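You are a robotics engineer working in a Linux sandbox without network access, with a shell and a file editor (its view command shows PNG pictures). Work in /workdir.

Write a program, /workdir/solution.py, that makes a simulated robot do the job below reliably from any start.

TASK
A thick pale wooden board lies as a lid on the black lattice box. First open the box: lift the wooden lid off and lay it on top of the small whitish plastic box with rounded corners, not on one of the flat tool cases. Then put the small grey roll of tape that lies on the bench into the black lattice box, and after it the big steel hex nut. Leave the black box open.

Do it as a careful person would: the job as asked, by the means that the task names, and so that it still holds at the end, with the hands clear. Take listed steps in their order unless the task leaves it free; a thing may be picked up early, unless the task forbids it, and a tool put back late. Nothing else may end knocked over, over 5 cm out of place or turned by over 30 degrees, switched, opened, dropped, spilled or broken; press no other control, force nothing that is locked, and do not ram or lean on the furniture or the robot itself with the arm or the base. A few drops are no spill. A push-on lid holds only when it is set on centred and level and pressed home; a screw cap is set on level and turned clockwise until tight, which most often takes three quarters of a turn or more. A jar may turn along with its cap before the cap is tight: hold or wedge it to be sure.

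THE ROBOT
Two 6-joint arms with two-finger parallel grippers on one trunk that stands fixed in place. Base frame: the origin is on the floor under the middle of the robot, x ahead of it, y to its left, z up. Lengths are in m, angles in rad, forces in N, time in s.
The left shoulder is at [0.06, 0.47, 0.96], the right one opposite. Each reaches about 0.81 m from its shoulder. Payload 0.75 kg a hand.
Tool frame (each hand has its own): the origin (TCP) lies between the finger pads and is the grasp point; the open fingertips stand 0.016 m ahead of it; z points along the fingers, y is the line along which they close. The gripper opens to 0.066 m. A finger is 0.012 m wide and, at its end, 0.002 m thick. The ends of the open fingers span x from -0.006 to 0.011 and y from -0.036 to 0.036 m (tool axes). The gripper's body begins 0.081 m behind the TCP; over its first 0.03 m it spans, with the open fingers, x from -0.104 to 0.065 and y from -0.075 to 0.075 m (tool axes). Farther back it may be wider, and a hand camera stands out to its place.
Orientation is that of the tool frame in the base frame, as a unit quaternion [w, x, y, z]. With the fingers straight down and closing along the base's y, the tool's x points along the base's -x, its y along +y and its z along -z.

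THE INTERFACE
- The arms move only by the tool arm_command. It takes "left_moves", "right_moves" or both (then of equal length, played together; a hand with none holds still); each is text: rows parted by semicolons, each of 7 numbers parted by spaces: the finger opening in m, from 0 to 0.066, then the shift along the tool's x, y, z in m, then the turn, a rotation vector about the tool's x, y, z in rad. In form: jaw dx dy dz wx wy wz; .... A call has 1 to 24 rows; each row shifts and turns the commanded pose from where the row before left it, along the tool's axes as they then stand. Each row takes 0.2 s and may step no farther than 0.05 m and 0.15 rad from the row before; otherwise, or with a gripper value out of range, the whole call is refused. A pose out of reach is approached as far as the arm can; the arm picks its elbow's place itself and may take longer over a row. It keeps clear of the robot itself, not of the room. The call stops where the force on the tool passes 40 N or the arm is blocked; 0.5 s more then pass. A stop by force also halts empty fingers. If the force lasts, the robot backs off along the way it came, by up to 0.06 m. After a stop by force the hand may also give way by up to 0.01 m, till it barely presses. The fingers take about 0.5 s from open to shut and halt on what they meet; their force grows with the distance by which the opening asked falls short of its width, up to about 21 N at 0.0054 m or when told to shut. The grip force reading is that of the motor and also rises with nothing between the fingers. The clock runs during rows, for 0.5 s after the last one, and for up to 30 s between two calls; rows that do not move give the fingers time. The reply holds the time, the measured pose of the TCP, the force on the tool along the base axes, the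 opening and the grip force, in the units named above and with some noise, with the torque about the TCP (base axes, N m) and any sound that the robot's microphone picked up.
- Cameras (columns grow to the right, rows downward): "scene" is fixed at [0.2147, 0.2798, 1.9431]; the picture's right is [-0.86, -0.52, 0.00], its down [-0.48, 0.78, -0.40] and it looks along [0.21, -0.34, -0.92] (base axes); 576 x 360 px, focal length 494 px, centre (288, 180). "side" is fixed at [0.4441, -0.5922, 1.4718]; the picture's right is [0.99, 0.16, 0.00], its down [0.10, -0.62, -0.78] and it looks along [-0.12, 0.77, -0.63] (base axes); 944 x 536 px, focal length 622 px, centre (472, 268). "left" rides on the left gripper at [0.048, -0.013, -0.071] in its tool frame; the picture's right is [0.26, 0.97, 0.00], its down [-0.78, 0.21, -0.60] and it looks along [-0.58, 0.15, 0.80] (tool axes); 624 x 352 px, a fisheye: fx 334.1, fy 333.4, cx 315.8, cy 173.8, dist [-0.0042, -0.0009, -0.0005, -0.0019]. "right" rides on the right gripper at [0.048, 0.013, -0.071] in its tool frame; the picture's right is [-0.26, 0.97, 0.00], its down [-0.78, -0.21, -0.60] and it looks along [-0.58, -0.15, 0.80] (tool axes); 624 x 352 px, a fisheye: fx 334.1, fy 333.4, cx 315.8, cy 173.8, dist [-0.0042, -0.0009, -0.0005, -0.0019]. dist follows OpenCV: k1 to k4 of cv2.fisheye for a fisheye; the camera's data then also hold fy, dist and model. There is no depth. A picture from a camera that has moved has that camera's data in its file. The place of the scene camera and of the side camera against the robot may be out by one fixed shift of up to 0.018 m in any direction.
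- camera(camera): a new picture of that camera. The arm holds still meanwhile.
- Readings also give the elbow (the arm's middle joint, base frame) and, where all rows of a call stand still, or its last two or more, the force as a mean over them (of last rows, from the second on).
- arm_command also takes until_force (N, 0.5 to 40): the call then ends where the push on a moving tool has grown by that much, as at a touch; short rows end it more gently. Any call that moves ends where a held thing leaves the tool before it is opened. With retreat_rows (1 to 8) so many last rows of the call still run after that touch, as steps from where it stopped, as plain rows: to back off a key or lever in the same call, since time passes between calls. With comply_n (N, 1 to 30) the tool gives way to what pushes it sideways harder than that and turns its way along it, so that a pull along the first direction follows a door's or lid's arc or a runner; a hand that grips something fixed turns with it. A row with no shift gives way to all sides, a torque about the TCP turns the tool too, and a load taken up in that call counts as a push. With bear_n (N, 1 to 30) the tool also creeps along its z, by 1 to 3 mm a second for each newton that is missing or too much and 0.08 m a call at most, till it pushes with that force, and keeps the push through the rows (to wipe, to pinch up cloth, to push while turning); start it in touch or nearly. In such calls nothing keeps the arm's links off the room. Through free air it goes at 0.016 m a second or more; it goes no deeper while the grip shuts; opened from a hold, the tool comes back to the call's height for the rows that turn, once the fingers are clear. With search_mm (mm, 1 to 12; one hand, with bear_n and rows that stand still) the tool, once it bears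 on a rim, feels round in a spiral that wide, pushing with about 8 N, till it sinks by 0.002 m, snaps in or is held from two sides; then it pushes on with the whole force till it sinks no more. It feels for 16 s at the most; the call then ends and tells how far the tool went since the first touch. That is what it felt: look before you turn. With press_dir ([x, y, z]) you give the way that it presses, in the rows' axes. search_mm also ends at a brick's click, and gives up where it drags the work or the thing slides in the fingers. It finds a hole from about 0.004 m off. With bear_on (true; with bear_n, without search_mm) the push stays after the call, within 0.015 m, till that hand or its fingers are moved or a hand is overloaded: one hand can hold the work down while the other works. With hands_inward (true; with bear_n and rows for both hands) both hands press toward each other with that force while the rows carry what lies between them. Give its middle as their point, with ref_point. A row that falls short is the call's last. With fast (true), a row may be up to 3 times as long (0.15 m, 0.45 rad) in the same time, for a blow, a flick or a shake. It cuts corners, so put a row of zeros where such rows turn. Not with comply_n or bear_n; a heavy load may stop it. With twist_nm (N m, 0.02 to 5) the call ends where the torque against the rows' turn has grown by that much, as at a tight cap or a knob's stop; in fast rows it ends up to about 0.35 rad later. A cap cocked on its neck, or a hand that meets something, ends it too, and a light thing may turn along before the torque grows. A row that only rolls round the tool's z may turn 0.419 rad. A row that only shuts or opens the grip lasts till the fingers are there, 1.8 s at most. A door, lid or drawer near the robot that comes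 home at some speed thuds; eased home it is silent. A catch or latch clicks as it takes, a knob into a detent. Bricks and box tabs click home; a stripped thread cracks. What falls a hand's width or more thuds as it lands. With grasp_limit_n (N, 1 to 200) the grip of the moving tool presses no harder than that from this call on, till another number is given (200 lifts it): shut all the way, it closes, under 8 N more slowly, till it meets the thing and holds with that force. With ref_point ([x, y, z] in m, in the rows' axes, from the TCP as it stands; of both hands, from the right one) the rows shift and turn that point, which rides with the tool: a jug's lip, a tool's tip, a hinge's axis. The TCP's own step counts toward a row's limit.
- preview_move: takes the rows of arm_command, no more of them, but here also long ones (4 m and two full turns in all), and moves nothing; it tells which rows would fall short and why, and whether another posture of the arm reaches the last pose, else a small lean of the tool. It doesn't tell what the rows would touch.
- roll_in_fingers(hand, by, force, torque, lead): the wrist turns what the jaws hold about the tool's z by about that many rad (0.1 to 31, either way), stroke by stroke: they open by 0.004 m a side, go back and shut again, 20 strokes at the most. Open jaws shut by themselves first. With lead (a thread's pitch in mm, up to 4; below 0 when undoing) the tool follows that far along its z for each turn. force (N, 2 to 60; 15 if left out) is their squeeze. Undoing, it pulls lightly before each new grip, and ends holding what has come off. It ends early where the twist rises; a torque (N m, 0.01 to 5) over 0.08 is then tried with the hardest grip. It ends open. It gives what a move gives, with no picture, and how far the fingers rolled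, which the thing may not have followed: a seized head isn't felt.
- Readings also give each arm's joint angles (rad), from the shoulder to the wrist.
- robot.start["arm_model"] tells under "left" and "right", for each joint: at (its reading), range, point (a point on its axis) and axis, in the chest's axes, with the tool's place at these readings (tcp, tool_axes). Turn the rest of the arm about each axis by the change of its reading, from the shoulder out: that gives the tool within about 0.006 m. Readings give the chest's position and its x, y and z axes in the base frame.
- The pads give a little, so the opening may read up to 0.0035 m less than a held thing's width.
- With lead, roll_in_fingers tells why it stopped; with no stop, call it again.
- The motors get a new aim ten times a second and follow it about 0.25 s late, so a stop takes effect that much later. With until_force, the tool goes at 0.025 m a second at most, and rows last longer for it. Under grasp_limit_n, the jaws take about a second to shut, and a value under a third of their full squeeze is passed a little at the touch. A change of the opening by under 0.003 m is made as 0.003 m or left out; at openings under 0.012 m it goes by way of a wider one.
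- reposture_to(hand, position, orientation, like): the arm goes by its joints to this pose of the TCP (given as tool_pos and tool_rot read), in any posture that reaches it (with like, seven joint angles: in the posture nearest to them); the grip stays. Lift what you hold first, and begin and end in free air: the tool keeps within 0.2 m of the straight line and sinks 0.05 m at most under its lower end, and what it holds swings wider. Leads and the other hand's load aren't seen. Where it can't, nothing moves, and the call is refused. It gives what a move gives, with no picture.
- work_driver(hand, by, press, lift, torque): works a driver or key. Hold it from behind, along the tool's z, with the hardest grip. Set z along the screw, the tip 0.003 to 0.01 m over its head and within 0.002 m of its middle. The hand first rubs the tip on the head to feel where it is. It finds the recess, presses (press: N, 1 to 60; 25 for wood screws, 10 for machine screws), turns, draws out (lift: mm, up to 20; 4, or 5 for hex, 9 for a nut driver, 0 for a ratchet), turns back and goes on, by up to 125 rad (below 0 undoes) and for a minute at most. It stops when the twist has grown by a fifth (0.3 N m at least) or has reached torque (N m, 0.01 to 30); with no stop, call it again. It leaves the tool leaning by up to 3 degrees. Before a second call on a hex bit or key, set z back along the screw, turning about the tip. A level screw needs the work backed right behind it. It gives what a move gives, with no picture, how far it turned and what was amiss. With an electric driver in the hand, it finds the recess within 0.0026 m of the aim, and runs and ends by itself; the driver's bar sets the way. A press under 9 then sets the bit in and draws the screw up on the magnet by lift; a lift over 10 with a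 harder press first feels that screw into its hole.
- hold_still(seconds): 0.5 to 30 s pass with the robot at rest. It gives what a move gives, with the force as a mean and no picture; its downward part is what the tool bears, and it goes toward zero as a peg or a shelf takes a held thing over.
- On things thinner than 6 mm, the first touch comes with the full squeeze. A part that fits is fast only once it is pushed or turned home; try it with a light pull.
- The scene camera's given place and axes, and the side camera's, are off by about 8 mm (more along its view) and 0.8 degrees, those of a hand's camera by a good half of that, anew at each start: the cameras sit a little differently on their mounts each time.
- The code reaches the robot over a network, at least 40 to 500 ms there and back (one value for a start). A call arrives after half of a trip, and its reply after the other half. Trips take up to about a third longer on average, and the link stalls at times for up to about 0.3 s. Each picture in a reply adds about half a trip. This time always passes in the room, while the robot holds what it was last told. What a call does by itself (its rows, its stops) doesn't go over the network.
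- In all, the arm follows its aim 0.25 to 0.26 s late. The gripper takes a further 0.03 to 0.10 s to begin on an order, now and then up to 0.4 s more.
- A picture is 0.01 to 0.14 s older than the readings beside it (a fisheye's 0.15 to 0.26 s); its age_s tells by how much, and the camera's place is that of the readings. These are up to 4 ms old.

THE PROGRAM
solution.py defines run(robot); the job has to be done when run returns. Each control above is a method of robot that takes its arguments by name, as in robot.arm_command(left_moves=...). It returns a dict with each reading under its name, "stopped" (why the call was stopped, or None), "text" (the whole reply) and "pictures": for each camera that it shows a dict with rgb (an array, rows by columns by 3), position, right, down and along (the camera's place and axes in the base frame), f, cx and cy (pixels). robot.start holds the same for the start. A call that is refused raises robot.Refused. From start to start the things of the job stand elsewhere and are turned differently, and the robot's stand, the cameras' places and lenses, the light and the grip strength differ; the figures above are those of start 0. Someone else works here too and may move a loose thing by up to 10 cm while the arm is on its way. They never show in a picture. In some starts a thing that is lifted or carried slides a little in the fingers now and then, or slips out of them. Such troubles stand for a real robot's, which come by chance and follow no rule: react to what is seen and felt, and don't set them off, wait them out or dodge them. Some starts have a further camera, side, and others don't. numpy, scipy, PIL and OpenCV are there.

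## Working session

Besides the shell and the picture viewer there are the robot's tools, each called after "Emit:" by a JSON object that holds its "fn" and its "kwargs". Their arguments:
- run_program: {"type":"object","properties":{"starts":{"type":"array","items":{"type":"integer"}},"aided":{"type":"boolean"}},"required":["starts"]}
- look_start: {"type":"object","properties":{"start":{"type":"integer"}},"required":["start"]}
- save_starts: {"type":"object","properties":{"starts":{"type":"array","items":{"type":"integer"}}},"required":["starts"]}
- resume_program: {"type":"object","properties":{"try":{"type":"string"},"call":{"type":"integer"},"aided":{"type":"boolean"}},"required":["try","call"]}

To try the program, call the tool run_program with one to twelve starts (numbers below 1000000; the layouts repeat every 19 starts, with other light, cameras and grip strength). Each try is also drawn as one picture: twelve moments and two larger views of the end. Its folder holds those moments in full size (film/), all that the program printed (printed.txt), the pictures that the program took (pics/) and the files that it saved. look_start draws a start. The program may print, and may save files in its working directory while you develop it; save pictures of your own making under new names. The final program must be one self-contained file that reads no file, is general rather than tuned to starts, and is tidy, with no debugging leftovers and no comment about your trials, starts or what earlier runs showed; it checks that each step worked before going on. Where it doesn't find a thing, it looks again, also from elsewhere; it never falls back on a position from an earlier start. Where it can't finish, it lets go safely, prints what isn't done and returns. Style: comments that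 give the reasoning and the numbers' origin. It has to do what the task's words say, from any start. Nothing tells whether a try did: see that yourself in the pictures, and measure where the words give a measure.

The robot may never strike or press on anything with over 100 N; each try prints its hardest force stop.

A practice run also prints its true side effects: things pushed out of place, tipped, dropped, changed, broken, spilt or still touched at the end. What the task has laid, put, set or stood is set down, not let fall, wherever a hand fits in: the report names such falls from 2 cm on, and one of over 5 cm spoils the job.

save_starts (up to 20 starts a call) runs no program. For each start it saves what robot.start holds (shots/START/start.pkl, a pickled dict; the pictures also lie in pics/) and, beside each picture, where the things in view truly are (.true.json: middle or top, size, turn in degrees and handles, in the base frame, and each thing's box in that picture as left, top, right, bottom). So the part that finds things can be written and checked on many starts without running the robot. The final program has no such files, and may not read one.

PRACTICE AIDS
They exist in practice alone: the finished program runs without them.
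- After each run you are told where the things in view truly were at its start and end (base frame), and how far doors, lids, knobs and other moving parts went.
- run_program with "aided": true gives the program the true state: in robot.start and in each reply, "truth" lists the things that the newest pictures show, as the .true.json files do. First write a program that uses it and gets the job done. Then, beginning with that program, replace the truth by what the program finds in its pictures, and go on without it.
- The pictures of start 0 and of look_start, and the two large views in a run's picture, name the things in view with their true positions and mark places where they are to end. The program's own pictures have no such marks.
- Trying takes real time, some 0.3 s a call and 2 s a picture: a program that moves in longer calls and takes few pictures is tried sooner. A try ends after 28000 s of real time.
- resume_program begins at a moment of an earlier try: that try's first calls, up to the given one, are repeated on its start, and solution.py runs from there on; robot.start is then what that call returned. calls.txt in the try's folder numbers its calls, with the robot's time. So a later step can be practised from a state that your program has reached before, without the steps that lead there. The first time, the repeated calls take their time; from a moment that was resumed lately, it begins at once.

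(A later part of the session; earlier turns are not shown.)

```bash
cd /workdir; cat dev/p3_things.py dev/p4_plan.py
```

```text
# ---------------------------------------------------------------- the things and their looks

BENCH = 0.81    # height of the bench top
FLOOR = 0.004   # thickness of the black box's floor


def ring(radius, height, count=24):
    angles = 2 * np.pi * np.arange(count) / count
    return np.c_[radius * np.cos(angles), radius * np.sin(angles), np.full(count, height)]


def rectangle(half_x, half_y, height, rounding=0.0):
    """Outline at a height, counter-clockwise from above like a ring."""
    arc = np.linspace(0, np.pi / 2, 4) if rounding else [0.0]
    return np.array([[sx * (half_x - rounding), sy * (half_y - rounding), height] + rounding * unit(a + k * np.pi / 2)
                     for k, (sx, sy) in enumerate([(1, 1), (-1, 1), (-1, -1), (1, -1)]) for a in arc])


def block(half_x, half_y, half_z):
    return np.r_[rectangle(half_x, half_y, half_z), rectangle(half_x, half_y, -half_z)]


def loops(outlines, spacing):
    """Edge points of closed outlines, each clockwise as seen round the side that counts as inside."""
    return along_edges(np.concatenate(outlines), np.concatenate([np.roll(o, -1, 0) for o in outlines]), spacing)


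def paler_inside(inside, outside):
    """Pale wood is lighter and less red than the bench, and yellower than white paper."""
    return np.maximum(np.maximum((outside - inside) @ [-1, 1, 0], (inside - outside)[..., 2] * (outside[..., 0] > 75)), 0)


def yellower_inside(inside, outside):
    return np.maximum(inside[..., 2] - outside[..., 2], 0) + 0.2 * any_contrast(inside, outside)


def greyer_inside(inside, outside):
    return np.maximum((outside - inside) @ [-0.4, 1, 1], 0)


def finger_corners(opening, sign):
    """A finger as a wedge in tool axes, from its tip to 0.06 m behind (read off the hand cameras)."""
    inner = opening / 2
    return np.array([[0.009, inner, TIP], [-0.0013, inner, TIP], [0.019, inner + 0.033, TIP - 0.06],
                     [-0.0227, inner + 0.0058, TIP - 0.06], [0.026, inner + 0.0058, TIP - 0.06],
                     [-0.0227, inner + 0.033, TIP - 0.06]]) * [1, sign, 1]


def finger_edges(opening):
    starts, ends = [], []
    for sign in (1, -1):
        a, b, c, d = finger_corners(opening, sign)[:4]
        chain = np.array([b + (d - b) * 2 / 3, b, a, a + (c - a) * 2 / 3])[::sign]
        starts += list(chain[:-1])
        ends += list(chain[1:])
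    return along_edges(np.array(starts), np.array(ends), 0.0015)


BOARD = block(0.08, 0.07, 0.02)
BASKET = block(0.10, 0.07, 0.045)


class Kind:
    """What one sort of thing looks like, in a frame at its middle."""

    def __init__(self, name, body, face, contrast, period, hole=None, outlined=None):
        self.name, self.body, self.contrast = name, body, contrast
        self.period = period        # it looks the same again after this turn; 0 if round
        self.half = np.abs(body).max(0)
        self.face = [face[::-1]] + ([] if hole is None else [hole])     # level outlines seen from above
        self.outlined = outlined    # corners of the part whose silhouette is matched instead
        self.spacing = self.half[0] / 14

    def edges(self, eye):
        return loops(self.face if self.outlined is None else [silhouette(self.outlined, eye)], self.spacing)


class Beside(Kind):
    """The board as a hand at its own height sees it: its outline and the upright edge nearest the eye."""

    def edges(self, eye):
        points, directions = super().edges(eye)
        if np.any(np.abs(eye[:2]) < self.half[:2] + 0.005):
            return points, directions
        ends = np.r_[np.sign(eye[:2]) * (self.half[:2] - 0.001), 0] + np.outer([-1, 1], self.half[2] * UP)
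        # Either face may be the brighter one, so the edge is taken in both directions.
        upright = along_edges(ends, ends[::-1], self.spacing / 2)
        return np.r_[points, upright[0]], np.r_[directions, upright[1]]


BEVELLED = np.r_[block(0.078, 0.068, 0.02), block(0.08, 0.068, 0.018), block(0.078, 0.07, 0.018)]
LID = np.r_[rectangle(0.067, 0.052, 0.0135), rectangle(0.065, 0.05, 0.032, 0.013),
            rectangle(0.061, 0.046, 0.041, 0.009), rectangle(0.052, 0.037, 0.045)]
board = Kind("board", BOARD, BOARD[:4], paler_inside, np.pi)
board_side = Beside("board", BOARD, BOARD[:4], yellower_inside, np.pi, outlined=BEVELLED)
basket = Kind("black box", BASKET, rectangle(0.102, 0.072, 0.02), dark_inside, np.pi, outlined=BASKET)
white = Kind("white box", block(0.065, 0.05, 0.045), rectangle(0.067, 0.052, 0.026, 0.008), greyer_inside, np.pi, outlined=LID)
tape = Kind("tape", np.r_[ring(0.03, 0.0175), ring(0.03, -0.0175)], ring(0.03, 0.0175), greyer_inside, 0,
            hole=ring(0.02, 0.0175))
nut = Kind("nut", np.r_[ring(0.015, 0.0065, 6), ring(0.015, -0.0065, 6)], ring(0.015, 0.0065, 6), greyer_inside,
           np.pi / 3, hole=ring(0.006, 0.0065))


def candidates(view, kind, height, low, high, count):
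    """The likeliest (x, y, yaw) of a thing with its middle at this height, between two corners.

    The picture is laid flat on the plane of the thing's face, where that has its true size and
    shape whatever the camera, and the outline is tried at every place and turn.
    """
    cell = 0.001 if kind is nut else 0.002
    pad = int(np.hypot(*kind.half[:2]) / cell) + 3
    xs, ys = (np.arange(a - pad * cell, b + pad * cell, cell) for a, b in zip(low, high))
    grid = np.stack(np.meshgrid(xs, ys, [height + kind.face[0][0, 2]], indexing="ij"), -1)[:, :, 0]
    pixels = view.pixels(grid)
    flat, seen = view.colours(pixels), view.sees(pixels)
    maps = []
    for k in range(16):
        step = np.round(2.3 * unit(k * np.pi / 8)[:2]).astype(int)
        contrast = kind.contrast(np.roll(flat, step, (0, 1)), np.roll(flat, -step, (0, 1))).astype(np.float32)
        known = np.roll(seen, step, (0, 1)) & np.roll(seen, -step, (0, 1))
        maps.append(np.where(known, contrast / (contrast + 8), 0.25).astype(np.float32))
    points, directions = loops(kind.face, 2.5 * kind.spacing)
    facing = np.arctan2(directions[:, 0], -directions[:, 1])
    best = np.zeros((len(xs) - 2 * pad, len(ys) - 2 * pad), np.float32)
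    best_yaw = best.copy()
    for yaw in np.arange(0, kind.period + 1e-3, 2 * cell / np.hypot(*kind.half[:2])):
        total = np.zeros_like(best)
        for (i, j), angle in zip(np.round((points @ turn([0, 0, yaw]).T)[:, :2] / cell).astype(int) + pad, facing + yaw):
            total += maps[round(angle * 8 / np.pi) % 16][i:i + best.shape[0], j:j + best.shape[1]]
        best_yaw[total > best] = yaw
        best = np.maximum(best, total)
    found = []
    for _ in range(count):
        i, j = np.unravel_index(best.argmax(), best.shape)
        found.append((xs[i + pad], ys[j + pad], best_yaw[i, j], best[i, j] / len(points)))
        cv2.circle(best, (int(j), int(i)), int(0.6 * kind.half[1] / cell), 0, -1)
    return found


class Thing:
    """One thing at a place."""

    def __init__(self, kind, place, axes, score=0.0, share=0.0):
        self.kind, self.place, self.score, self.share = kind, np.array(place, float), score, share
        self.axes = axes if np.ndim(axes) else turn([0, 0, axes])
        self.yaw = np.arctan2(self.axes[1, 0], self.axes[0, 0])

    def corners(self):
        return self.place + self.kind.body @ self.axes.T

    def local(self, point):
        return (point - self.place) @ self.axes

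    def moved(self, shift, rotation=np.eye(3)):
        """The thing turned about the origin of its frame, then shifted."""
        return Thing(self.kind, shift + rotation @ self.place, rotation @ self.axes, self.score, self.share)


def fit(view, guess, shift, rise, yaw, tilt, pivot=None):
    """The thing as the picture has it, near a guess that is unsure by so many m and rad (about a pivot)."""
    pivot = guess.place if pivot is None else pivot

    def place(numbers):
        turned = turn(numbers[3:] * [tilt, tilt, yaw])
        return pivot + turned @ (guess.place - pivot) + numbers[:3] * [shift, shift, rise], turned @ guess.axes

    numbers, _, score, share = match_edges(view, guess.kind.edges, place, np.zeros(6), guess.kind.contrast)
    return Thing(guess.kind, *place(numbers), score, share)


def at_height(view, thing, height):
    """The thing slid along the line of sight to its known height, and laid level."""
    ray = thing.place - view.eye
    return Thing(thing.kind, view.eye + ray * (height - view.eye[2]) / ray[2], thing.yaw, thing.score, thing.share)


def face_colours(view, thing, scale):
    """Colours on the thing's face outline, drawn at this scale round its middle."""
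    points = loops(thing.kind.face[:1], thing.kind.spacing)[0] * [scale, scale, 1]
    pixels = view.pixels(thing.place + points @ thing.axes.T)
    return view.colours(pixels)[view.sees(pixels)]


def unlikeness(view, thing):
    """What counts against a find whose outline fits: the wrong colour, or print on a plain face.

    All but the black box are pale (L over 60), and all but the lid grey (chroma under 8), unlike
    the bench and tool handles. The lid and the white box have plain tops, with dark specks of
    0.45 in L at most, unlike a leaflet of their size.
    """
    face = np.concatenate([loops(thing.kind.face[:1], thing.kind.spacing)[0] * [scale, scale, 1]
                           for scale in ((0.8,) if len(thing.kind.face) > 1 else (0.15, 0.3, 0.45, 0.6, 0.75))])
    pixels = view.pixels(thing.place + face @ thing.axes.T)
    pixels = pixels[view.sees(pixels)]
    if thing.kind is basket or not len(pixels):
        return 0.0
    specks = lookup(cv2.morphologyEx(view.lab[..., 0], cv2.MORPH_BLACKHAT, np.ones((5, 5))), pixels).mean()
    colour = np.median(view.colours(pixels), axis=0)
    return (0.15 * (colour[0] < 45 or (thing.kind is not board and np.hypot(*colour[1:]) > 11))
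            + (thing.kind in (board, white)) * np.interp(specks, [0.45, 0.85], [0, 0.15]))


def locate(view, kind, height, low, high, expected=None):
    """Things of a kind with their middle at about this height, between two corners; the likeliest first.

    The score joins that of the flat search with that of the fit, where hidden edges count as weak.
    """
    guesses = [Thing(kind, [x, y, height], yaw, score) for x, y, yaw, score in candidates(view, kind, height, low, high, 5)]
    found = []
    for guess in guesses + ([Thing(kind, expected.place, expected.yaw, 0.6)] if expected else []):
        thing = fit(view, guess, 0.005, 0.008, 0.3 if kind is nut else 0.07, 0.01)
        thing.score = (guess.score + thing.score * thing.share + 0.25 * (1 - thing.share)) / 2
        found.append(thing)
    return sorted(found, key=lambda thing: -thing.score)


# ---------------------------------------------------------------- room for the hand

def surface(low, high, spacing=0.012):
    """Points over the faces of a box."""
    lines = [np.linspace(a, b, int((b - a) / spacing) + 2) for a, b in zip(low, high)]
    grid = np.stack(np.meshgrid(*lines), -1).reshape(-1, 3)
    return grid[np.any((grid == low) | (grid == high), axis=1)]


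# The right gripper in tool axes, within the bounds given for it: finger rail, motor and wrist, the
# big camera and the small one. The left gripper is its mirror image.
RIGHT_BODY = np.concatenate([surface([-0.022, -0.075, -0.105], [0.022, 0.075, -0.078]),
                             surface([-0.035, -0.035, -0.22], [0.035, 0.035, -0.105], 0.025),
                             surface([-0.104, -0.025, -0.14], [-0.06, 0.025, -0.083], 0.015),
                             surface([-0.06, -0.015, -0.13], [-0.022, 0.015, -0.1], 0.015),
                             surface([0.03, 0.002, -0.09], [0.065, 0.024, -0.066])])
LEFT_BODY = RIGHT_BODY * [1, -1, 1]
PAD = np.array([0.004, 0.0, 0.0])   # middle of the pads, in tool axes


def finger(opening, sign, count=13):
    corners = finger_corners(opening, sign)
    return np.concatenate([np.linspace(corners[tip], corners[root], count)
                           for tip, root in ((0, 2), (0, 4), (1, 3), (1, 5))])


def fingers(opening):
    return np.r_[finger(opening, 1), finger(opening, -1)]


def room(points, boxes):
    """Least distance from the points to the boxes (middle, axes, half size); below 0 inside one."""
    least = 1.0
    for place, axes, half in boxes:
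        out = np.abs((points - place) @ axes) - half
        least = min(least, (np.linalg.norm(np.maximum(out, 0), axis=1) + np.minimum(out.max(1), 0)).min())
    return least


def short(value, wanted):
    return max(wanted - value, 0.0)


def solids(*things):
    return [(t.place, t.axes, t.kind.half) for t in things if t is not None]


def walls(box):
    """The four walls of the open black box, which are 0.005 m thick."""
    return [(box.place + box.axes @ (sign * np.array(middle)), box.axes, np.array(half)) for sign in (1, -1)
            for middle, half in (([0.099, 0, 0], [0.004, 0.07, 0.045]), ([0, 0.069, 0], [0.1, 0.004, 0.045]))]


def beyond(axes, *places):
    """Cost of these places for the left arm: none in easy reach, 1 or more out of reach."""
    return sum((not inverse("left", place, axes)[1]) + short(EASY_STRETCH, stretch("left", place, axes))
               for place in places)


def search(rate, low, high, count=500):
    """The plan that costs least, of those that rate(numbers) gives for numbers between low and high.

    Many random tries are followed by closer ones round the best. None if all are out of reach.
    """
    random = np.random.default_rng(0)
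    tries, ranked = random.uniform(low, high, (count, len(low))), []
    for width in (0.1, 0.05, 0.03, 0.015, 0.007, 0):
        ranked = sorted(ranked + [(*rate(*numbers), numbers) for numbers in tries], key=lambda r: r[0])[:12]
        tries = np.repeat([r[2] for r in ranked], count // 36, 0)
        tries = np.clip(tries + width * np.subtract(high, low) * random.standard_normal(tries.shape), low, high)
    return ranked[0][1] if ranked[0][0] < 1 else None


# ---------------------------------------------------------------- plans (costs are in m, or worth so many)

def plan_push(lid, along):
    """The way on which both open fingers of the left hand push the lid along: (travel, TCP, axes).

    Two contacts side by side keep the lid square. A steep finger hooks best, so the hand leans no
    more than the reach asks for. It comes upright as it pushes, so that the elbow stands still.
    """
    outward, across = np.arctan2(-along[1], -along[0]), np.cross(UP, along)
    pair = [finger(OPEN, sign, 61) for sign in (1, -1)]

    def touching(tilt, lean, aside, dip):
        axes = turn(lean * along) @ tool_axes(outward, tilt)
        top = dip + np.mean([(points @ axes[2]).min() for points in pair])
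        for _ in range(3):
            under = [points[points @ axes[2] <= top] @ axes.T for points in pair]
            touches = [points[np.argmax(points @ along)] for points in under]
            line = touches[0] - touches[1]
            axes = turn(UP * np.arctan(line @ along / (line @ across))) @ axes
        place = lid.place - board.half[1] * along + aside * across - np.mean(touches, 0)
        return np.r_[place[:2], lid.place[2] + board.half[2] - top], axes

    def rate(tilt, lean, aside, dip):
        place, axes = touching(tilt, lean, aside, dip)
        return (beyond(axes, place, place - 0.06 * axes[:, 2]) + 0.05 * tilt + 0.04 * abs(lean) + 20 * aside**2
                + 0.8 * (0.022 - dip) + short(room(place + LEFT_BODY @ axes.T, solids(lid)), 0.01)), (tilt, lean, aside, dip)

    numbers = search(rate, [0.3, -0.25, -0.02, 0.015], [0.8, 0.25, 0.02, 0.022], 200)
    if numbers is None:
        return None
    way, span = [], stretch("left", *touching(*numbers))
    for tilt in numbers[0] + np.arange(0.1, -0.65, -0.005):
        place, axes = touching(tilt, *numbers[1:])
        wrist = place - HAND * axes[:, 2] - SHOULDER["left"]
        travel = -wrist @ along - np.sqrt(max((wrist @ along)**2 - wrist @ wrist + span**2, 0))
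        way.append((travel, place + travel * along, axes))
    return way


def pinch_axes(azimuth, droop):
    """Fingers above and below the lid. They droop a little, so that the rail clears the clutter."""
    return tool_axes(azimuth, np.pi / 2 - droop, np.pi / 2)


def heading(axes):
    """Azimuth in which the fingers point."""
    return np.arctan2(axes[1, 2], axes[0, 2])


def plan_pinch(lid, box, others, laying):
    """Pose of the hand round the lid's overhang, and the level step that leads in to it.

    The fingers point at the lid's middle. Its weight prises them apart by the ratio of that lever
    to the length of pad on the lid (0.032 m at most), so they go in as far as the box lets them.
    The lid should come to lie square to the bench when the hand has turned to the azimuth of laying.
    """
    tips = fingers(OPEN)
    hand = np.r_[LEFT_BODY, tips]

    def rate(azimuth, droop, lever, slant):
        axes, ahead = pinch_axes(azimuth, droop), unit(azimuth)
        place = lid.place - (lever + TIP) * ahead - axes @ PAD
        depth = (board.half[:2] / np.maximum(np.abs(ahead @ lid.axes)[:2], 1e-6)).min() - lever
        # The way in begins where the fingers are clear of the lid's outline.
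        inward = unit(azimuth + slant)
        outside = (np.abs((place + tips @ axes.T - lid.place - np.arange(0, 0.1, 0.002)[:, None, None] * inward) @ lid.axes)
                   - board.half)[..., :2].max(2).min(1) > 0.018
        step = (0.002 * np.argmax(outside) if outside.any() else 0.2) * inward
        swept = np.concatenate([place - u * step + hand @ axes.T for u in (0, 0.5, 1)])
        return (beyond(axes, place, place - step, place + 0.1 * UP)
                + 0.01 * lever / np.clip(depth, 0.001, 0.032) + 0.3 * short(depth, 0.034)
                + 3 * short(room(swept, solids(box)), 0.009) + short(room(swept, solids(*others)), 0.014)
                + 3 * short(room(place + LEFT_BODY @ axes.T, solids(lid)), 0.01)
                + 0.5 * short(LIFTING - 0.04, leverage(place, axes)) + 0.03 * droop + 0.005 * abs(slant)
                + 0.006 * abs(np.sin(2 * (lid.yaw + laying - azimuth)))), (place, axes, step)

    return search(rate, [-1.8, 0.1, 0.041, -0.8], [0.4, 0.2, 0.08, 0.8], 500)


LIFTING = 0.47


def leverage(place, axes):
    wrist = (place - HAND * axes[:, 2] - SHOULDER["left"])[:2]
    return (wrist + 0.11 * axes[:2, 2]) @ wrist / np.linalg.norm(wrist)


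def plan_laying(hold, stand, box, smalls):
    """Pose of the hand that lays the lid (hold: its pose in tool axes) on the white box.

    The lower finger has to stay beside the white box, which keeps the lid a little off its middle;
    the lid's own middle must stay well within the flat of the top, 0.104 by 0.074 m.
    Tall cartons line the back and the right end of the bench, so the lid juts out that way as
    little as it can. It is also kept from the black box and the small things, to leave room there.
    """
    columns = [(place, axes, half + 0.2 * UP) for place, axes, half in solids(box, *smalls)]
    outline = along_edges(BOARD[:4], np.roll(BOARD[:4], -1, 0), 0.008)[0] @ hold.axes.T + hold.place
    # The lower finger opens down past the rim of the white box's own lid; a touch would drag that box along.
    lower, skirt = finger(OPEN, -1), [(stand.place, stand.axes, np.array([0.067, 0.052, 0.2]))]
    clutter = BENCH + 0.036     # rags, gloves and tools lie no higher

    def rate(azimuth, droop, x, y):
        level, axes = pinch_axes(azimuth, 0), pinch_axes(azimuth, droop)
        place = stand.place + stand.axes @ [x, y, white.half[2] + board.half[2]] - level @ hold.place
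        lid, body = place + outline @ level.T, place + LEFT_BODY @ axes.T
        jut = (lid - stand.place) * [1, -1, 0]
        return (beyond(axes, place, place - 0.06 * unit(azimuth)) + beyond(level, place + 0.07 * UP)
                + np.hypot(x, y) + 3 * short(min(0.052 - abs(x), 0.037 - abs(y)), 0.018)
                + 5 * short(room(place + lower @ axes.T, skirt), 0.006)
                + 0.4 * short(0.062, jut[:, 0].max()) + 0.6 * short(0.088, jut[:, 1].max())
                + 3 * short(room(np.r_[body, body - 0.04 * unit(azimuth)], solids(box, *smalls)), 0.008)
                + short(body[:, 2].min(), clutter + 0.008) + 0.03 * droop + 0.4 * short(0.55, stretch("left", place, axes))
                + 3 * short(room(lid, columns[:1]), 0.014)
                + sum(weight * short(room(lid, [column]), 0.035)
                      for column, weight in zip(columns, (0.2, 0.3, 1.2)))), (place, axes)

    return search(rate, [-1.6, 0.06, -0.04, -0.03], [0.6, 0.14, 0.04, 0.03], 700)


def plan_grip(thing, boxes, cluttered):
    """Pose of the left hand on the tape (by its wall) or the nut (across two flats), and the opening.

    The choice is for room round the hand on its way in, an upright hand, and bare bench under
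    the fingers; cluttered(points) tells what share of some places is not bare.
    """
    # The tape's wall is 0.01 m thick at a radius of 0.025 m; the nut is 0.026 m across.
    opening, radius, depth, most = (0.032, 0.025, 0.005, 0.55) if thing.kind is tape else (0.044, 0, 0.004, 0.8)
    hand = np.r_[LEFT_BODY, fingers(opening)]
    swept = np.concatenate([hand - back * UP for back in (0, 0.03, 0.06, 0.1)])

    def rate(azimuth, side, tilt, lean):
        closing = unit(azimuth)
        spot = thing.place + np.sign(side) * radius * closing
        axes = turn(tilt * closing) @ np.c_[np.cross(closing, -UP), closing, -UP] @ turn([lean, 0, 0])
        # The tips end this far beyond the thing's middle; slanting ones have a lower corner.
        ahead = (depth - 0.004 * abs(np.sin(tilt)) - 0.012 * abs(lean)) / np.cos(tilt)
        place = spot - axes @ (PAD + (TIP - ahead) * UP)
        # Pads that meet the nut's flats a little askew turn it square as they shut.
        askew = (thing.kind is nut) * abs((azimuth - thing.yaw) % (np.pi / 3) - np.pi / 6)
        clear = min(room(place + swept @ axes.T, boxes), (place + LEFT_BODY @ axes.T)[:, 2].min() - BENCH - 0.012)
        return (beyond(axes, place + 0.01 * UP) + 3 * short(clear, 0.007) + 0.7 * short(clear, 0.02)
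                + 0.012 * abs(tilt) + 0.05 * abs(lean) + 0.02 * askew + 0.1 * short(0.25, askew)
                + 0.008 * short(1.6, abs(inverse("left", place, axes)[0][5]))
                + 0.012 * cluttered(spot + np.outer([-1.1, -0.8, -0.5, 0.5, 0.8, 1.1], opening * closing))
                ), (place, axes, opening)

    return search(rate, [-np.pi, -1, -most, -0.27], [np.pi, 1, most, 0.27], 900)


def plan_setting(hold, gripped, opening, box, boxes):
    """Pose of the left hand that stands what it holds on the floor of the black box.

    The hand keeps the slant that it gripped with where there is room, so that the thing lands flat.
    """
    hand = np.r_[LEFT_BODY, fingers(opening), hold.corners()]
    floor = box.place[2] - basket.half[2] + FLOOR

    def rate(x, y, spin, tip_x, tip_y):
        axes = turn([tip_x, tip_y, 0]) @ turn(spin * UP) @ gripped
        place = box.place + box.axes @ [x, y, 0] - axes @ hold.place
        place[2] = floor - (hold.corners() @ axes[2]).min()
        clear = room(place + hand @ axes.T, walls(box) + boxes)
        # The tape goes toward one end, which leaves the other for the nut.
        return (beyond(axes, place + 0.01 * UP) + 3 * short(clear, 0.008) + short(clear, 0.016)
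                + (0.03 if hold.kind is tape else 0.015) * np.hypot(tip_x, tip_y)
                + 0.003 * abs(inverse("left", place, axes)[0][5]) - (hold.kind is tape) * 0.15 * abs(x)), (place, axes)

    return search(rate, [-0.055, -0.025, -np.pi, -0.6, -0.6], [0.055, 0.025, np.pi, 0.6, 0.6], 900)
```

```bash
cd /workdir; cat dev/p5_job.py
```

```text
# ---------------------------------------------------------------- the job

# Poses (TCP, axes) out of the scene camera's way, and poses from which a hand overlooks the bench.
PARK = {"left": (np.array([0.24, 0.56, 1.14]), tool_axes(0.46, 0)),
        "right": (np.array([0.2, -0.52, 1.14]), tool_axes(-0.35, 0))}
LOOKOUT = {"left": (np.array([0.24, 0.2, 1.12]), tool_axes(-0.75, 0)),
           "right": (np.array([0.24, -0.25, 1.14]), tool_axes(0.7, 0))}
AREA = (0.2, -0.38), (0.72, 0.38)       # the part of the bench that the hands can work on
HEIGHT = {board: BENCH + 0.11, basket: BENCH + 0.045, white: BENCH + 0.045, tape: BENCH + 0.0175, nut: BENCH + 0.0065}
SURE = {board: 0.6, basket: 0.5, white: 0.52, tape: 0.5, nut: 0.45}    # least score of a true find
WIDTH = {board: (0.034, 0.046), tape: (0.004, 0.016), nut: (0.02, 0.033)}     # openings of a good grip
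# The lid is slid this far along the box: 0.048 m of it then overhang, and its middle is 0.022 m inside.
SLIDE = 0.078
CORNER_HOLD = Thing(board, PAD + [0, 0, 0.058], pinch_axes(np.pi / 4, 0).T)     # the lid as it is mostly gripped
TRAVEL = 1.01   # height of the TCP from which fingers and load clear the lid, whose top is at 0.94


class Trouble(Exception):
    """A step that could not be done."""


class Hand(Arm):
    """An arm with the camera on its gripper."""

    def __init__(self, robot, side):
        super().__init__(robot, side)
        self.mount, self.mount_score = None, -1.0      # the camera's place in tool axes
        self.view(robot.start)
        # The offsets turn the hand by 2 to 6 degrees, yet leave its TCP within some millimetres
        # while it points down at the bench. That gives their covariance before any is measured.
        self.measured_at = inverse(side, SHOULDER[side] * [1, 0.4, 1] + [0.35, 0, 0], tool_axes(0, 0))[0]
        slopes = np.array([forward(side, self.measured_at + change)[0] - forward(side, self.measured_at)[0]
                           for change in 0.001 * np.eye(6)]) / 0.001
        self.doubt = np.linalg.inv(np.diag(np.radians([2, 1.2, 1.5, 3.5, 2.5, 2.5])**-2) + slopes @ slopes.T / 0.004**2)

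    def view(self, reply):
        """The hand's picture with the fingers marked in it. Wide open, they show where the camera sits."""
        view = View(reply["pictures"][self.side])
        given = (view.eye - self.reading[0]) @ self.reading[1]
        view.eye, view.axes = self.place + self.axes @ given, view.axes @ self.reading[1] @ self.axes.T
        if self.mount is None or self.opening > OPEN - 0.002:
            numbers, _, score, _ = match_edges(view, lambda eye: finger_edges(self.opening),
                                               lambda numbers: (self.place + self.axes @ numbers * 0.004, self.axes),
                                               np.zeros(3), dark_inside)
            if score > self.mount_score:
                self.mount, self.mount_score = given - numbers * 0.004, score
        view.eye = self.place + self.axes @ self.mount
        for sign in (1, -1):
            view.cover(self.place + finger_corners(self.opening, sign) @ self.axes.T)
        return view

    def look(self):
        return self.view(self.robot.camera(camera=self.side))

    def to(self, place, axes, step=0.02, within=0.003):
        """Come to rest at a pose in free air; False if the arm was stopped."""
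        return self.move((place, axes), step=step) and self.settle(within)

    def loaded(self):
        return self.jaw == 0 and self.opening > 0.003

    def holds(self, kind):
        return self.loaded() and WIDTH[kind][0] < self.opening < WIDTH[kind][1]

    def measure(self, view, thing, shift, sure, kind=None):
        """A large thing, known to within shift m, as the hand's picture has it; None if it is not there.

        The thing stands level at a known height, so the same fit tells how the hand is truly turned
        and how high it is. That refines the joints' offsets, as in a Kalman filter.
        """
        kind = kind or thing.kind
        # The joints' play turns over between postures, by about a degree.
        play = 0.003 + 0.014 * min(np.abs(self.q - self.measured_at).max(), 1)
        root = np.linalg.cholesky(self.doubt + play**2 * np.eye(6))
        believed = forward(self.side, self.q)

        def moved(numbers):
            return Thing(thing.kind, thing.place + numbers[6:9] * [shift, shift, 0.001], thing.yaw + 0.015 * numbers[9])

        def place(numbers):
            true, there = forward(self.side, self.q + root @ numbers[:6]), moved(numbers)
            back = believed[1] @ true[1].T
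            return believed[0] + back @ (there.place - true[0]), back @ there.axes

        # Clutter behind the thing can catch a single search, so several set out from different guesses.
        guesses = np.r_[np.zeros((1, 10)), 1.4 * np.random.default_rng(0).standard_normal((14, 10))]
        numbers, covariance, score, share = max((match_edges(view, kind.edges, place, guess, kind.contrast) for guess in guesses),
                                                key=lambda m: (m[2] - 0.3) * m[3] - 0.002 * m[0] @ m[0])
        if score < sure or share < 0.15:
            self.doubt = self.doubt + 0.02**2 * np.eye(6)
            return None
        self.doubt, self.measured_at = root @ covariance[:6, :6] @ root.T, self.q
        self.correct(root @ numbers[:6])
        return moved(numbers)

    def hide_in(self, view):
        for part in (RIGHT_BODY if self.side == "right" else LEFT_BODY, fingers(self.opening)):
            view.cover(self.place + part @ self.axes.T)

    def rise(self, height=1.06, step=0.03):
        if self.goal[0][2] < height:
            self.move(leaned(self.side, np.r_[self.goal[0][:2], height], self.goal[1]), step=step)

    def park(self):
        for _ in range(3):
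            if np.linalg.norm(self.place - PARK[self.side][0]) < 0.04:
                break
            self.rise(1.1)
            self.jaw = 0 if self.loaded() else OPEN
            self.move(PARK[self.side])

    def let_go(self):
        """Lower whatever is in the fingers till something takes it over, open, and draw back."""
        if self.loaded():
            self.take_over()
            while (self.goal[0][2] > BENCH and self.place[2] < self.goal[0][2] + 0.012
                   and self.move((self.goal[0] - 0.02 * UP, self.goal[1]), step=0.008, free=False)):
                pass
            self.grip(min(self.opening + 0.024, OPEN))
            self.move((self.place - 0.07 * self.axes[:, 2], self.axes), step=0.01)

    def hold_on(self, lid):
        """The lid's pose in the axes of this hand, with both of them taken as level and equally high."""
        flat = Thing(board, (lid.place - self.place) * [1, 1, 0], lid.yaw)
        return flat.moved(0, pinch_axes(heading(self.axes), 0).T)


class Job:
    def __init__(self, robot):
        self.robot = robot
        self.left, self.right = Hand(robot, "left"), Hand(robot, "right")
        self.scene_error = np.zeros(3)      # how far off the scene camera places things, as a hand sees them
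        self.known = {}                     # where each thing was last seen
        self.refuted = []                   # finds that a hand came to and did not see
        self.stowed = {}                    # what lies in the black box
        self.doubted = None                 # where the black box stood when a hand failed to see it

    # ------------------------------------------------------------ finding things

    def scene(self):
        view = View(self.robot.camera(camera="scene")["pictures"]["scene"])
        view.eye = view.eye - self.scene_error
        return view

    def overview(self):
        self.left.park()
        self.right.park()
        return self.scene()

    def spot(self, view, kind, hiding=(), expected=None, area=AREA):
        """The thing if this picture shows it, outside the known things that may hide a part of it."""
        clear = view.clear.copy()
        for other in hiding:
            if other in self.known:
                view.cover(self.known[other].corners())
        found = [at_height(view, thing, HEIGHT[kind]) for thing in locate(view, kind, HEIGHT[kind], *area, expected)]
        for thing in found:
            thing.score -= unlikeness(view, thing) + 0.1 * sum(
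                other.kind is kind and np.linalg.norm(other.place - thing.place) < 0.02 for other in self.refuted)
        view.clear = clear
        best = max(found, key=lambda thing: thing.score)
        if best.score < SURE[kind]:
            return None
        self.known[kind] = best
        return best

    def find(self, view, kind, hiding=(), expected=None):
        """The thing from this picture, or else from the hands' lookouts and a new overview."""
        thing = self.spot(view, kind, hiding, expected)
        for hand in (self.right, self.left):
            if thing is None:
                hand.move(LOOKOUT[hand.side])
                thing = self.spot(hand.look(), kind, hiding, expected)
                hand.park()
        thing = thing or self.spot(self.overview(), kind, hiding, expected)
        if thing is None:
            raise Trouble("the %s is not to be seen" % kind.name)
        return thing

    # ------------------------------------------------------------ the lid

    def open_box(self):
        for _ in range(8):
            view = self.overview()
            lid = self.find(view, board)
            if self.is_laid(view, lid):
                return
            # The lid hides most of the box, and lies across it.
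            box = self.find(view, basket, [board], self.known.get(basket)
                            or Thing(basket, lid.place - 0.065 * UP, lid.yaw + np.pi / 2))
            if np.any(np.abs(box.local(lid.place))[:2] > basket.half[:2]):
                raise Trouble("the lid lies neither on the black box nor on the white one")
            # It is slid toward the left shoulder.
            along = box.axes[:, 0] * np.sign(box.axes[:, 0] @ (SHOULDER["left"] - box.place))
            for kind in (tape, nut):
                self.spot(view, kind, [board, basket])
            if (lid.place - box.place) @ along < SLIDE - 0.006:
                self.slide_lid(lid, box, along)
            else:
                self.carry_lid(lid, box, self.find(view, white, [board, basket]))
        raise Trouble("the lid did not come to lie on the white box")

    def is_laid(self, view, lid):
        """Whether the lid lies where the white box stood, and looks as large as it would up there."""
        if white not in self.known or np.any(np.abs(self.known[white].local(lid.place)[:2]) > white.half[:2]):
            return False
        laid, fallen = (fit(view, at_height(view, lid, height), 0.005, 0.008, 0.05, 0.01).score
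                        for height in (HEIGHT[board], BENCH + board.half[2]))
        return laid > max(fallen, 0.6)

    def slide_lid(self, lid, box, along):
        """The lid is too wide to grip from above, so it is slid out till a finger fits under its end."""
        hand = self.left
        outward = lid.place - SHOULDER["left"]
        azimuth = np.arctan2(outward[1], outward[0])
        if not hand.move(leaned("left", lid.place + 0.15 * UP - 0.1 * unit(azimuth), tool_axes(azimuth, 0.09))):
            return
        # The hand's first picture of the lid shows how far off the scene camera is.
        seen = hand.measure(hand.look(), lid, 0.004 if self.scene_error.any() else 0.014, 0.55)
        if seen is None:
            return
        shift = (seen.place - lid.place) * [1, 1, 0] * (not self.scene_error.any())
        self.shift_scene(shift)
        way = plan_push(Thing(board, seen.place, box.yaw + np.pi / 2), along)
        if way is None:
            raise Trouble("the lid's rear edge is out of reach")
        travels = np.array([travel for travel, _, _ in way])

        def pose(travel):
            return way[np.abs(travels - travel).argmin()][1:]

        place, axes = pose(-0.011)
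        if hand.move((place - 0.06 * axes[:, 2], axes), step=0.03) and hand.to(place, axes, 0.015, 0.004):
            hand.sense[2], done = 0, -0.011
            missing = (box.place + shift - seen.place) @ along + SLIDE
            rear = seen.place @ along - board.half[1]
            # The soft arm trails its command. Its readings tell where the fingers have got to,
            # less the 0.004 m that they give way unseen; the next overview has the last word.
            goal, step = rear + missing + 0.004, missing + 0.011
            for _ in range(3):
                poses = [pose(done + u * step) for u in eased(int(step / 0.005) + 2)]
                done += step
                pushed = hand.follow([inverse("left", *p)[0] for p in poses], poses[-1], 0.01, False)
                tips = hand.place + np.r_[finger(OPEN, 1, 61), finger(OPEN, -1, 61)] @ hand.axes.T
                tips = tips[tips[:, 2] < seen.place[2] + board.half[2]]
                step = min(goal - (tips @ along).max(), 0.012) if pushed and len(tips) else 0
                if step < 0.002:
                    break
            place, axes = hand.goal[0] - 0.015 * along, hand.goal[1]
        hand.move((place, axes), leaned("left", place + 0.05 * UP, axes), step=0.012, free=False)

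    def shift_scene(self, shift):
        self.scene_error = self.scene_error - shift
        self.known = {kind: thing.moved(shift) for kind, thing in self.known.items()}

    def carry_lid(self, lid, box, stand):
        """Take the lid by its overhang and lay it on the white box. The next overview tells if it lies there."""
        hand = self.left
        smalls = [self.known.get(tape), self.known.get(nut)]
        laying = plan_laying(CORNER_HOLD, stand, box, smalls)
        plan = laying and plan_pinch(lid, box, [stand, *smalls], heading(laying[1]))
        if plan is None:
            raise Trouble("the lid's overhang or the white box is out of reach")
        hold = self.pinch_lid(lid, *plan)
        if hold is None:
            return
        unloaded = hand.sag.copy()
        place, axes = hand.goal
        hand.move((place + 0.07 * UP, pinch_axes(heading(axes), 0.04)), step=0.012)
        hand.settle(0.008, 1)
        # Stations short of the laying pose and above it; at each, the cameras check lid and white box.
        stations = approach = [(0.15, 0.075), (0.06, 0.075), (0.015, 0.06), (0, 0.04)]
        planned, error = None, np.zeros(3)
        for _ in range(12):
            if not hand.holds(board):
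                print("The lid has left the fingers.")
                return hand.let_go()
            error, stand = self.watch_lid(hold, error, stand)
            if planned is None or np.linalg.norm(stand.place - planned.place) > 0.006:
                laying, planned = plan_laying(hold, stand, box, smalls), stand
                if laying is None:
                    raise Trouble("the white box is out of reach")
            place, axes = laying[0] + error, laying[1]
            if not stations and np.linalg.norm((place - hand.place)[:2]) < 0.006:
                return self.lay_lid(place[2], axes, unloaded)
            (back, over), *stations = stations or approach[-1:]
            outward = unit(inverse("left", place, axes)[0][0])
            hand.reach_out(place + over * UP - back * outward, pinch_axes(heading(axes), 0.04))
        raise Trouble("the lid could not be brought over the white box")

    def watch_lid(self, hold, error, stand):
        """How far the carried lid is off the place that the arm reads for it, and where the white box is.

        The scene camera sees both the lid and the white box, so its own error drops out.
        """
        hand = self.left
        carried = hold.moved(hand.place, hand.axes)
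        view = self.scene()
        hand.hide_in(view)
        # The lid may sag in the fingers by up to 10 degrees.
        seen = fit(view, carried.moved(-error), 0.008, 0.002, 0.05, 0.06, hand.place - error)
        if seen.score > 0.55:
            error = (carried.place - seen.place) * [1, 1, 0]
        view.cover((seen if seen.score > 0.55 else carried.moved(-error)).corners())
        return error, self.spot(view, white, [basket], stand, (stand.place[:2] - 0.12, stand.place[:2] + 0.12)) or stand

    def lay_lid(self, height, axes, unloaded):
        """Let the lid down and hand its weight over before the fingers open, or the arm would spring up."""
        hand = self.left
        hand.lower(height, axes)
        hand.sag = unloaded
        hand.move(hand.goal, step=0.01, free=False)
        # That has pressed the lid down; with the shoulder set to rise, the opened hand stays where it is.
        hand.sense[1:3] = -1, 0
        hand.move(hand.goal, step=0.01, free=False)
        hand.grip(0.05)
        hand.grip(OPEN)
        # The fingers have 0.013 m of room on either side of the lid. The shoulder's friction makes the
        # hand sink as it draws back, which would tip the lid, so what it sinks is made good step by step.
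        place, raised = np.r_[hand.goal[0][:2], height + 0.002], 0
        for back in (0.002, 0.007, 0.014, 0.03, 0.075):
            hand.move((place - back * axes[:, 2] + raised * UP, axes), step=0.012, free=False)
            raised += short(hand.place[2], place[2] - back * axes[2, 2])

    def pinch_lid(self, lid, place, axes, step):
        """Grip the lid's overhang. Returns the lid's pose in tool axes, or None.

        The open fingers have only 0.013 m of room over and under the lid, so the hand's camera
        leads them in: from above, from beside the lid, and once more when they are round it.
        """
        hand, seen = self.left, lid
        # The camera looks sideways of the fingers; for the first picture it is turned toward the lid.
        facing = min((pinch_axes(heading(axes) + aside, 0.28) for aside in (0.4, 0.3, 0.2, 0.1, 0)),
                     key=lambda tried: beyond(tried, place - step + 0.06 * UP, place - step + 0.11 * UP))
        if not hand.move((place - step + 0.11 * UP, facing)):
            return None
        for offset, turned, unsure in ((0.06 * UP - step, facing, 0.007), (-step, axes, 0.004), (-0.25 * step, axes, 0.003)):
            if not hand.to(place + seen.place - lid.place + offset, turned, 0.012):
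                break
            seen = hand.measure(hand.look(), seen, unsure, 0.36, board_side)
            if seen is None:
                break
        else:
            if hand.to(place + seen.place - lid.place, axes, 0.008):
                hold = hand.hold_on(seen)
                hand.grip(0)
                if hand.holds(board):
                    return hold
                hand.grip(OPEN)
        hand.move((np.r_[(place - step)[:2], hand.goal[0][2]], axes), step=0.01, free=False)
        return None

    # ------------------------------------------------------------ the tape and the nut

    def stow(self, kind):
        """Put the tape or the nut into the black box. Each round begins with a new overview."""
        hand, grip = self.left, None
        for _ in range(8):
            view = self.overview()
            box = self.find(view, basket, [board], self.known[basket])
            if not hand.holds(kind):
                hand.let_go()
                if kind is tape:
                    self.spot(view, nut, [board, basket])
                thing = self.spot(view, kind, [board, basket])
                if thing is None and self.look_into(box, kind):
                    return
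                grip = self.pick(view, thing or self.find(self.overview(), kind, [board, basket]))
            if grip and self.set_in(box, *grip) and self.look_into(box, kind):
                return
        raise Trouble("the %s did not come to lie in the black box" % kind.name)

    def look_into(self, box, kind):
        """Whether the left hand, from above either end of the black box, sees the thing on its floor."""
        hand = self.left
        outward = box.place - SHOULDER["left"]
        azimuth = np.arctan2(outward[1], outward[0])
        hand.rise(TRAVEL)
        hand.jaw = OPEN
        for end in (0, 0.05, -0.05):
            # The camera looks outward, about 0.07 m past the fingertips at this height.
            place = box.place + end * box.axes[:, 0] - 0.07 * unit(azimuth) + 0.15 * UP
            hand.move(leaned("left", place, tool_axes(azimuth, 0)))
            view = hand.look()
            for other in self.stowed.values():
                view.cover(other.corners())
            for thing in locate(view, kind, HEIGHT[kind] + FLOOR, box.place[:2] - 0.1, box.place[:2] + 0.1):
                # The box's dark floor and lattice score 0.3 at most.
                if (thing.score - unlikeness(view, thing) > 0.42
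                        and np.all(np.abs(box.local(thing.place)[:2]) < basket.half[:2])):
                    self.stowed[kind] = at_height(view, thing, HEIGHT[kind] + FLOOR)
                    self.known.pop(kind, None)
                    return True
        return False

    def pick(self, overview, thing):
        """Grip and lift the thing; gives its pose in the hand, the hand's axes and opening, or None."""
        hand, kind = self.left, thing.kind
        others = [other for other in self.known.values() if other.kind is not kind]

        def cluttered(points):
            # The bench's wood is yellow-red; rags, tools and paper are greyer.
            return np.mean(overview.colours(overview.pixels(points))[:, 2] < 0.6 * wood)

        wood = np.percentile(face_colours(overview, thing, 2.0)[:, 2], 75)
        plan = plan_grip(thing, solids(*others), cluttered)
        if plan is None:
            raise Trouble("the %s is out of reach" % kind.name)
        place, axes, opening = plan
        high = place - 0.1 * axes[:, 2]
        if not hand.move(leaned("left", np.r_[high[:2], TRAVEL + 0.02], axes)):
            return None
        error = np.zeros(3)
        for back, within in ((0.1, 0.03), (0.04, 0.012)):
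            if not hand.to(*leaned("left", place + error - back * axes[:, 2], axes)):
                return None
            middle = thing.place + error
            seen = locate(hand.look(), kind, middle[2], middle[:2] - within, middle[:2] + within)[0]
            if seen.score < SURE[kind]:
                self.refuted.append(thing)
                hand.move(leaned("left", high + error, axes), step=0.02)
                return None
            error = seen.place - thing.place
            if back == 0.1 and kind is nut:
                thing = Thing(kind, thing.place, seen.yaw)
                place, axes, opening = plan_grip(thing, solids(*others), cluttered) or plan
            hand.jaw = opening
        if hand.to(place + error, axes, 0.01):
            hand.grip(0)
        hold = thing.moved(-place).moved(np.zeros(3), axes.T)
        if not hand.holds(kind):
            hand.grip(opening)
        hand.move(leaned("left", place + error - 0.1 * axes[:, 2], axes), step=0.015)
        return (hold, axes, opening) if hand.holds(kind) else None

    def set_in(self, box, hold, gripped, opening):
        """Stand the held thing in the black box; False if the hand did not get that far."""
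        hand, kind = self.left, hold.kind
        plan = plan_setting(hold, gripped, opening, box, solids(self.known[board], *self.stowed.values()))
        if plan is None:
            raise Trouble("the black box is out of reach")
        place, axes = plan
        hand.rise(TRAVEL, 0.02)
        if not (hand.holds(kind) and hand.move(leaned("left", np.r_[place[:2], TRAVEL], axes), step=0.025)
                and hand.to(*leaned("left", place + 0.11 * UP, axes))):
            return False
        view = hand.look()
        view.cover(hold.moved(hand.place, hand.axes).corners())
        seen = hand.measure(view, box, 0.006, 0.5)
        # The load may hide too much of the box. Then two overviews that agree will do instead.
        if seen is None and not (self.doubted and np.linalg.norm(self.doubted.place - box.place) < 0.005):
            self.doubted = box
            return False
        seen = seen or box
        place = place + seen.place - box.place
        if not (hand.to(*leaned("left", place + 0.03 * UP, axes), 0.015) and hand.holds(kind)
                and hand.move((place + 0.002 * UP, axes), step=0.008)):
            return False
        hand.settle(0.005, 1)
        hand.grip(opening)
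        hand.move(leaned("left", place + 0.06 * UP, axes), step=0.015)
        return True

    def finish(self):
        view = self.overview()
        if not self.is_laid(view, self.find(view, board)):
            raise Trouble("the lid no longer lies on the white box")


def run(robot):
    job = Job(robot)
    try:
        job.open_box()
        job.stow(tape)
        job.stow(nut)
        job.finish()
        print("Done: the lid lies on the white box, the tape and the nut in the black box.")
    except (Trouble, robot.Refused) as trouble:
        print("Not done:", trouble)
        job.left.let_go()
        job.overview()
```

```bash
cd /workdir; cat dev/dbg2.py dev/mk.sh dev/ov.py dev/s.py dev/ed.py; ls runs/029_start9/pics | head -80
```

```text
import pickle,sys
np.set_printoptions(precision=4,suppress=True,linewidth=220)
_print=print
def print(*a):
    _print(*a,file=_log,flush=True)
    if str(a[0])[:1].isalpha(): _print(*a)
class Rec:
    def __init__(s,robot):
        s.r=robot; s.start=robot.start; s.Refused=robot.Refused; s.log=[('start',{},robot.start)]; s.fits=[]; s.T={}
    def __getattr__(s,n):
        def f(**kw):
            r=getattr(s.r,n)(**kw); s.log.append((n,dict(kw,tag=_who()),r))
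            for t in r.get('truth') or []: s.T[t['name']]=t
            if n=='camera':
                r['pictures'][kw['camera']]['index']=len(s.log)-1
                print('  [%d] %s %s'%(len(s.log)-1,kw['camera'],_who()),*['%s %s/%.0f/%d'%(k,np.round(np.array(s.T[v]['centre'])*1000).astype(int),s.T[v]['yaw'],s.T[v]['tilt']) for k,v in _N.items() if v in s.T and s.T[v]!=_last.get(v) and (v not in _last or any(s.T[v][q]!=_last[v][q] for q in('centre','yaw','tilt')))]); _last.update(s.T)
            else:
                for k in r:
                    if k not in s.start and k not in('truth','taken') and 'joints allow' not in k and 'mean force' not in k and 'stops so far' not in k: print('  EXTRA',k,str(r[k])[:150])
            return r
        return f
_N={'board':'shelf board','black box':'plastic basket','white box':'screw assortment box','tape':'tape roll','nut':'hex nut'}; _last={}
def _who():
    f=sys._getframe(1)
    while f:
        if isinstance(f.f_locals.get('self'),Job) and f.f_code.co_name not in('scene','overview','spot'): return f.f_code.co_name
        f=f.f_back
    return ''
def _tell(view,t,what,kind=None):
    tr=_R.T.get(_N[t.kind.name]); e=''
    if tr: e='true err %s yaw %.0f'%(np.round((t.place-tr['centre'])*1000).astype(int),np.degrees((t.yaw-np.radians(tr['yaw'])-(t.kind is nut)*np.pi/6+t.kind.period/2)%(t.kind.period or 1e-9)-t.kind.period/2))
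    print('      %s %s %s yaw %.0f tilt %.0f score %.2f share %.2f'%(what,t.kind.name,np.round(t.place*1000).astype(int),np.degrees(t.yaw),np.degrees(np.arccos(min(t.axes[2,2],1))),t.score,t.share),e)
    k=kind or t.kind; pts=t.place+k.edges((view.eye-t.place)@t.axes)[0]@t.axes.T; px=view.pixels(pts)
    _R.fits.append((view.picture.get('index'),t.kind.name,t.score,px,view.sees(px),view.eye,np.packbits(view.clear),t.place,t.axes))
_fit,_locate,_move,_grip,_run=fit,locate,Arm.follow,Arm.grip,run
def fit(view,guess,*a):
    t=_fit(view,guess,*a)
    if sys._getframe(1).f_code.co_name!='locate': _tell(view,t,'fit %s'%np.round((t.place-guess.place)*1000).astype(int))
    return t
_me,_measure,_lastfit=match_edges,Hand.measure,[]
def match_edges(*a):
    m=_me(*a); _lastfit.append((m,a)); return m
def _ms(h,view,thing,shift,sure,kind=None):
    p=h.place; _lastfit.clear(); t=_measure(h,view,thing,shift,sure,kind); (n,_,sc,sh),a=max(_lastfit,key=lambda x:(x[0][2]-.3)*x[0][3]-.002*x[0][0]@x[0][0]); q=h.q; h.q=h.q-(h.offset-_ms.o.get(h.side,0)); _ms.o[h.side]=h.offset
    _tell(view,Thing(thing.kind,*a[2](n),sc,sh),'measure |n|%.1f %s off %s step %s as'%(np.linalg.norm(n),t and np.round((t.place-thing.place)*1000).astype(int)[:2],np.degrees(h.offset).round(1),np.round((h.place-p)*1000).astype(int)),kind); h.q=q; return t
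_ms.o={}; Hand.measure=_ms
def locate(view,*a,**k):
    r=_locate(view,*a,**k); o=[t for t in r if np.linalg.norm(t.place[:2]-r[0].place[:2])>.02][:1]
    _tell(view,r[0],'locate(next %.2f)'%(o[0].score if o else 0)); return r
def _m(a,*st,**k):
    ok=_move(a,*st,**k); r=a.reply
    print('%6.1f %-9s'%(r['clock'],_who()[:9]),a.side[0],np.round(a.place*1000).astype(int),'err',np.round((a.place-a.goal[0])*1000).astype(int),'rot %.1f'%np.degrees(np.linalg.norm(turn_of(a.axes@a.goal[1].T))),'F',np.round(r[a.side+'_wrist_force']).astype(int),'jaw',a.opening,'q2 %.2f'%a.q[2]); return ok
def _g(a,jaw,**k):
    ok=_grip(a,jaw,**k); print('%6.1f grip'%a.reply['clock'],jaw,np.round(a.place*1000).astype(int),'opening',a.opening,'force',a.reply[a.side+'_grip_force']); return ok
Arm.follow,Arm.grip=_m,_g
_rp=Arm.reposture
def _r(a,*p):
    _rp(a,*p); print('%6.1f reposture'%a.reply['clock'],'err',np.round((a.place-p[0])*1000).astype(int),'q',a.q.round(2),a.reply['stopped'])
Arm.reposture=_r
def run(robot):
    global _R,_log
    _log=open('log.txt','w'); _last.clear(); _ms.o.clear()
    _R=Rec(robot)
    try: _run(_R)
    finally: pickle.dump((_R.log,_R.fits),open('log.pkl','wb'))
#!/bin/sh
cd /workdir/dev; cat p1_arm.py p2_see.py p3_things.py p4_plan.py p5_job.py > final.py
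if [ "$1" = final ]; then cp final.py ../solution.py; else cat final.py dbg2.py > ../solution.py; fi
python -m py_compile ../solution.py && wc -l final.py
# overlays: python ov.py run [indices or camera/tag filters]
import pickle,sys,cv2,numpy as np,glob
L,F=pickle.load(open(glob.glob('/workdir/runs/%s*/log.pkl'%sys.argv[1])[0],'rb')); ims=[]; sel=sys.argv[2:]
for i,(n,kw,r) in enumerate(L):
    if n!='camera' or (sel and not(str(i) in sel or kw['camera'] in sel or kw['tag'] in sel or kw['camera']+':'+kw['tag'] in sel)): continue
    im=r['pictures'][kw['camera']]['rgb'][...,::-1].copy(); txt='%d %s'%(i,kw['tag'])
    for f in F:
        if f[0]!=i: continue
        txt+=' %.2f'%f[2]
        for p,s in zip(f[3],f[4]): cv2.circle(im,tuple(np.clip(np.round(p*16),-1e6,1e6).astype(int)),10,(0,255,0) if s else (255,0,255),-1,cv2.LINE_AA,4)
    cv2.putText(im,txt,(4,16),0,.5,(0,0,0),3); cv2.putText(im,txt,(4,16),0,.5,(0,255,255),1); ims.append(cv2.copyMakeBorder(im,0,360-im.shape[0],0,624-im.shape[1],0))
c=min(3,len(ims)); ims+=[ims[0]*0]*(-len(ims)%c)
cv2.imwrite('/workdir/dev/m1.png',np.vstack([np.hstack(ims[k:k+c]) for k in range(0,len(ims),c)]))
# short summary of runs: python s.py 026
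import glob,sys,re
for d in sorted(glob.glob('/workdir/runs/%s*'%sys.argv[1])):
    L=open(d+'/log.txt').read().splitlines(); print('==',d.split('/')[-1],len(L))
    for l in L:
        if re.search(r'^[A-Za-z]|EXTRA|None|Error|grip 0 ',l) : print('   ',l[:170])
class Ed:
    def __init__(s,f): s.f='/workdir/dev/'+f; s.s=open(s.f).read()
    def rep(s,a,b):
        assert s.s.count(a)==1,(s.s.count(a),a); s.s=s.s.replace(a,b); return s
    def span(s,a,b,new):
        i=s.s.index(a); j=s.s.index(b,i) if b else len(s.s); s.s=s.s[:i]+new+s.s[j:]; return s
    def save(s): open(s.f,'w').write(s.s)
000_left.json
000_left.png
000_right.json
000_right.png
000_scene.json
000_scene.png
000_side.json
000_side.png
007_scene.json
007_scene.png
010_left.json
010_left.png
021_scene.json
021_scene.png
028_left.json
028_left.png
031_left.json
031_left.png
033_left.json
033_left.png
040_scene.json
040_scene.png
044_scene.json
044_scene.png
050_scene.json
050_scene.png
054_scene.json
054_scene.png
057_scene.json
057_scene.png
075_scene.json
075_scene.png
076_scene.json
076_scene.png
078_left.json
078_left.png
081_left.json
081_left.png
083_left.json
083_left.png
087_scene.json
087_scene.png
089_right.json
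089_right.png
093_left.json
093_left.png
101_left.json
101_left.png
103_left.json
103_left.png
113_scene.json
113_scene.png
115_left.json
115_left.png
117_left.json
117_left.png
120_left.json
120_left.png
123_scene.json
123_scene.png
125_right.json
125_right.png
129_left.json
129_left.png
136_left.json
136_left.png
138_left.json
138_left.png
149_scene.json
149_scene.png
151_left.json
151_left.png
153_left.json
153_left.png
155_left.json
155_left.png
159_scene.json
159_scene.png
161_right.json
161_right.png
```

```bash
cd /workdir/dev; python ov.py 029_start9 57 58 72 78 80 88 110 138 140
```

```text
(no output)
```

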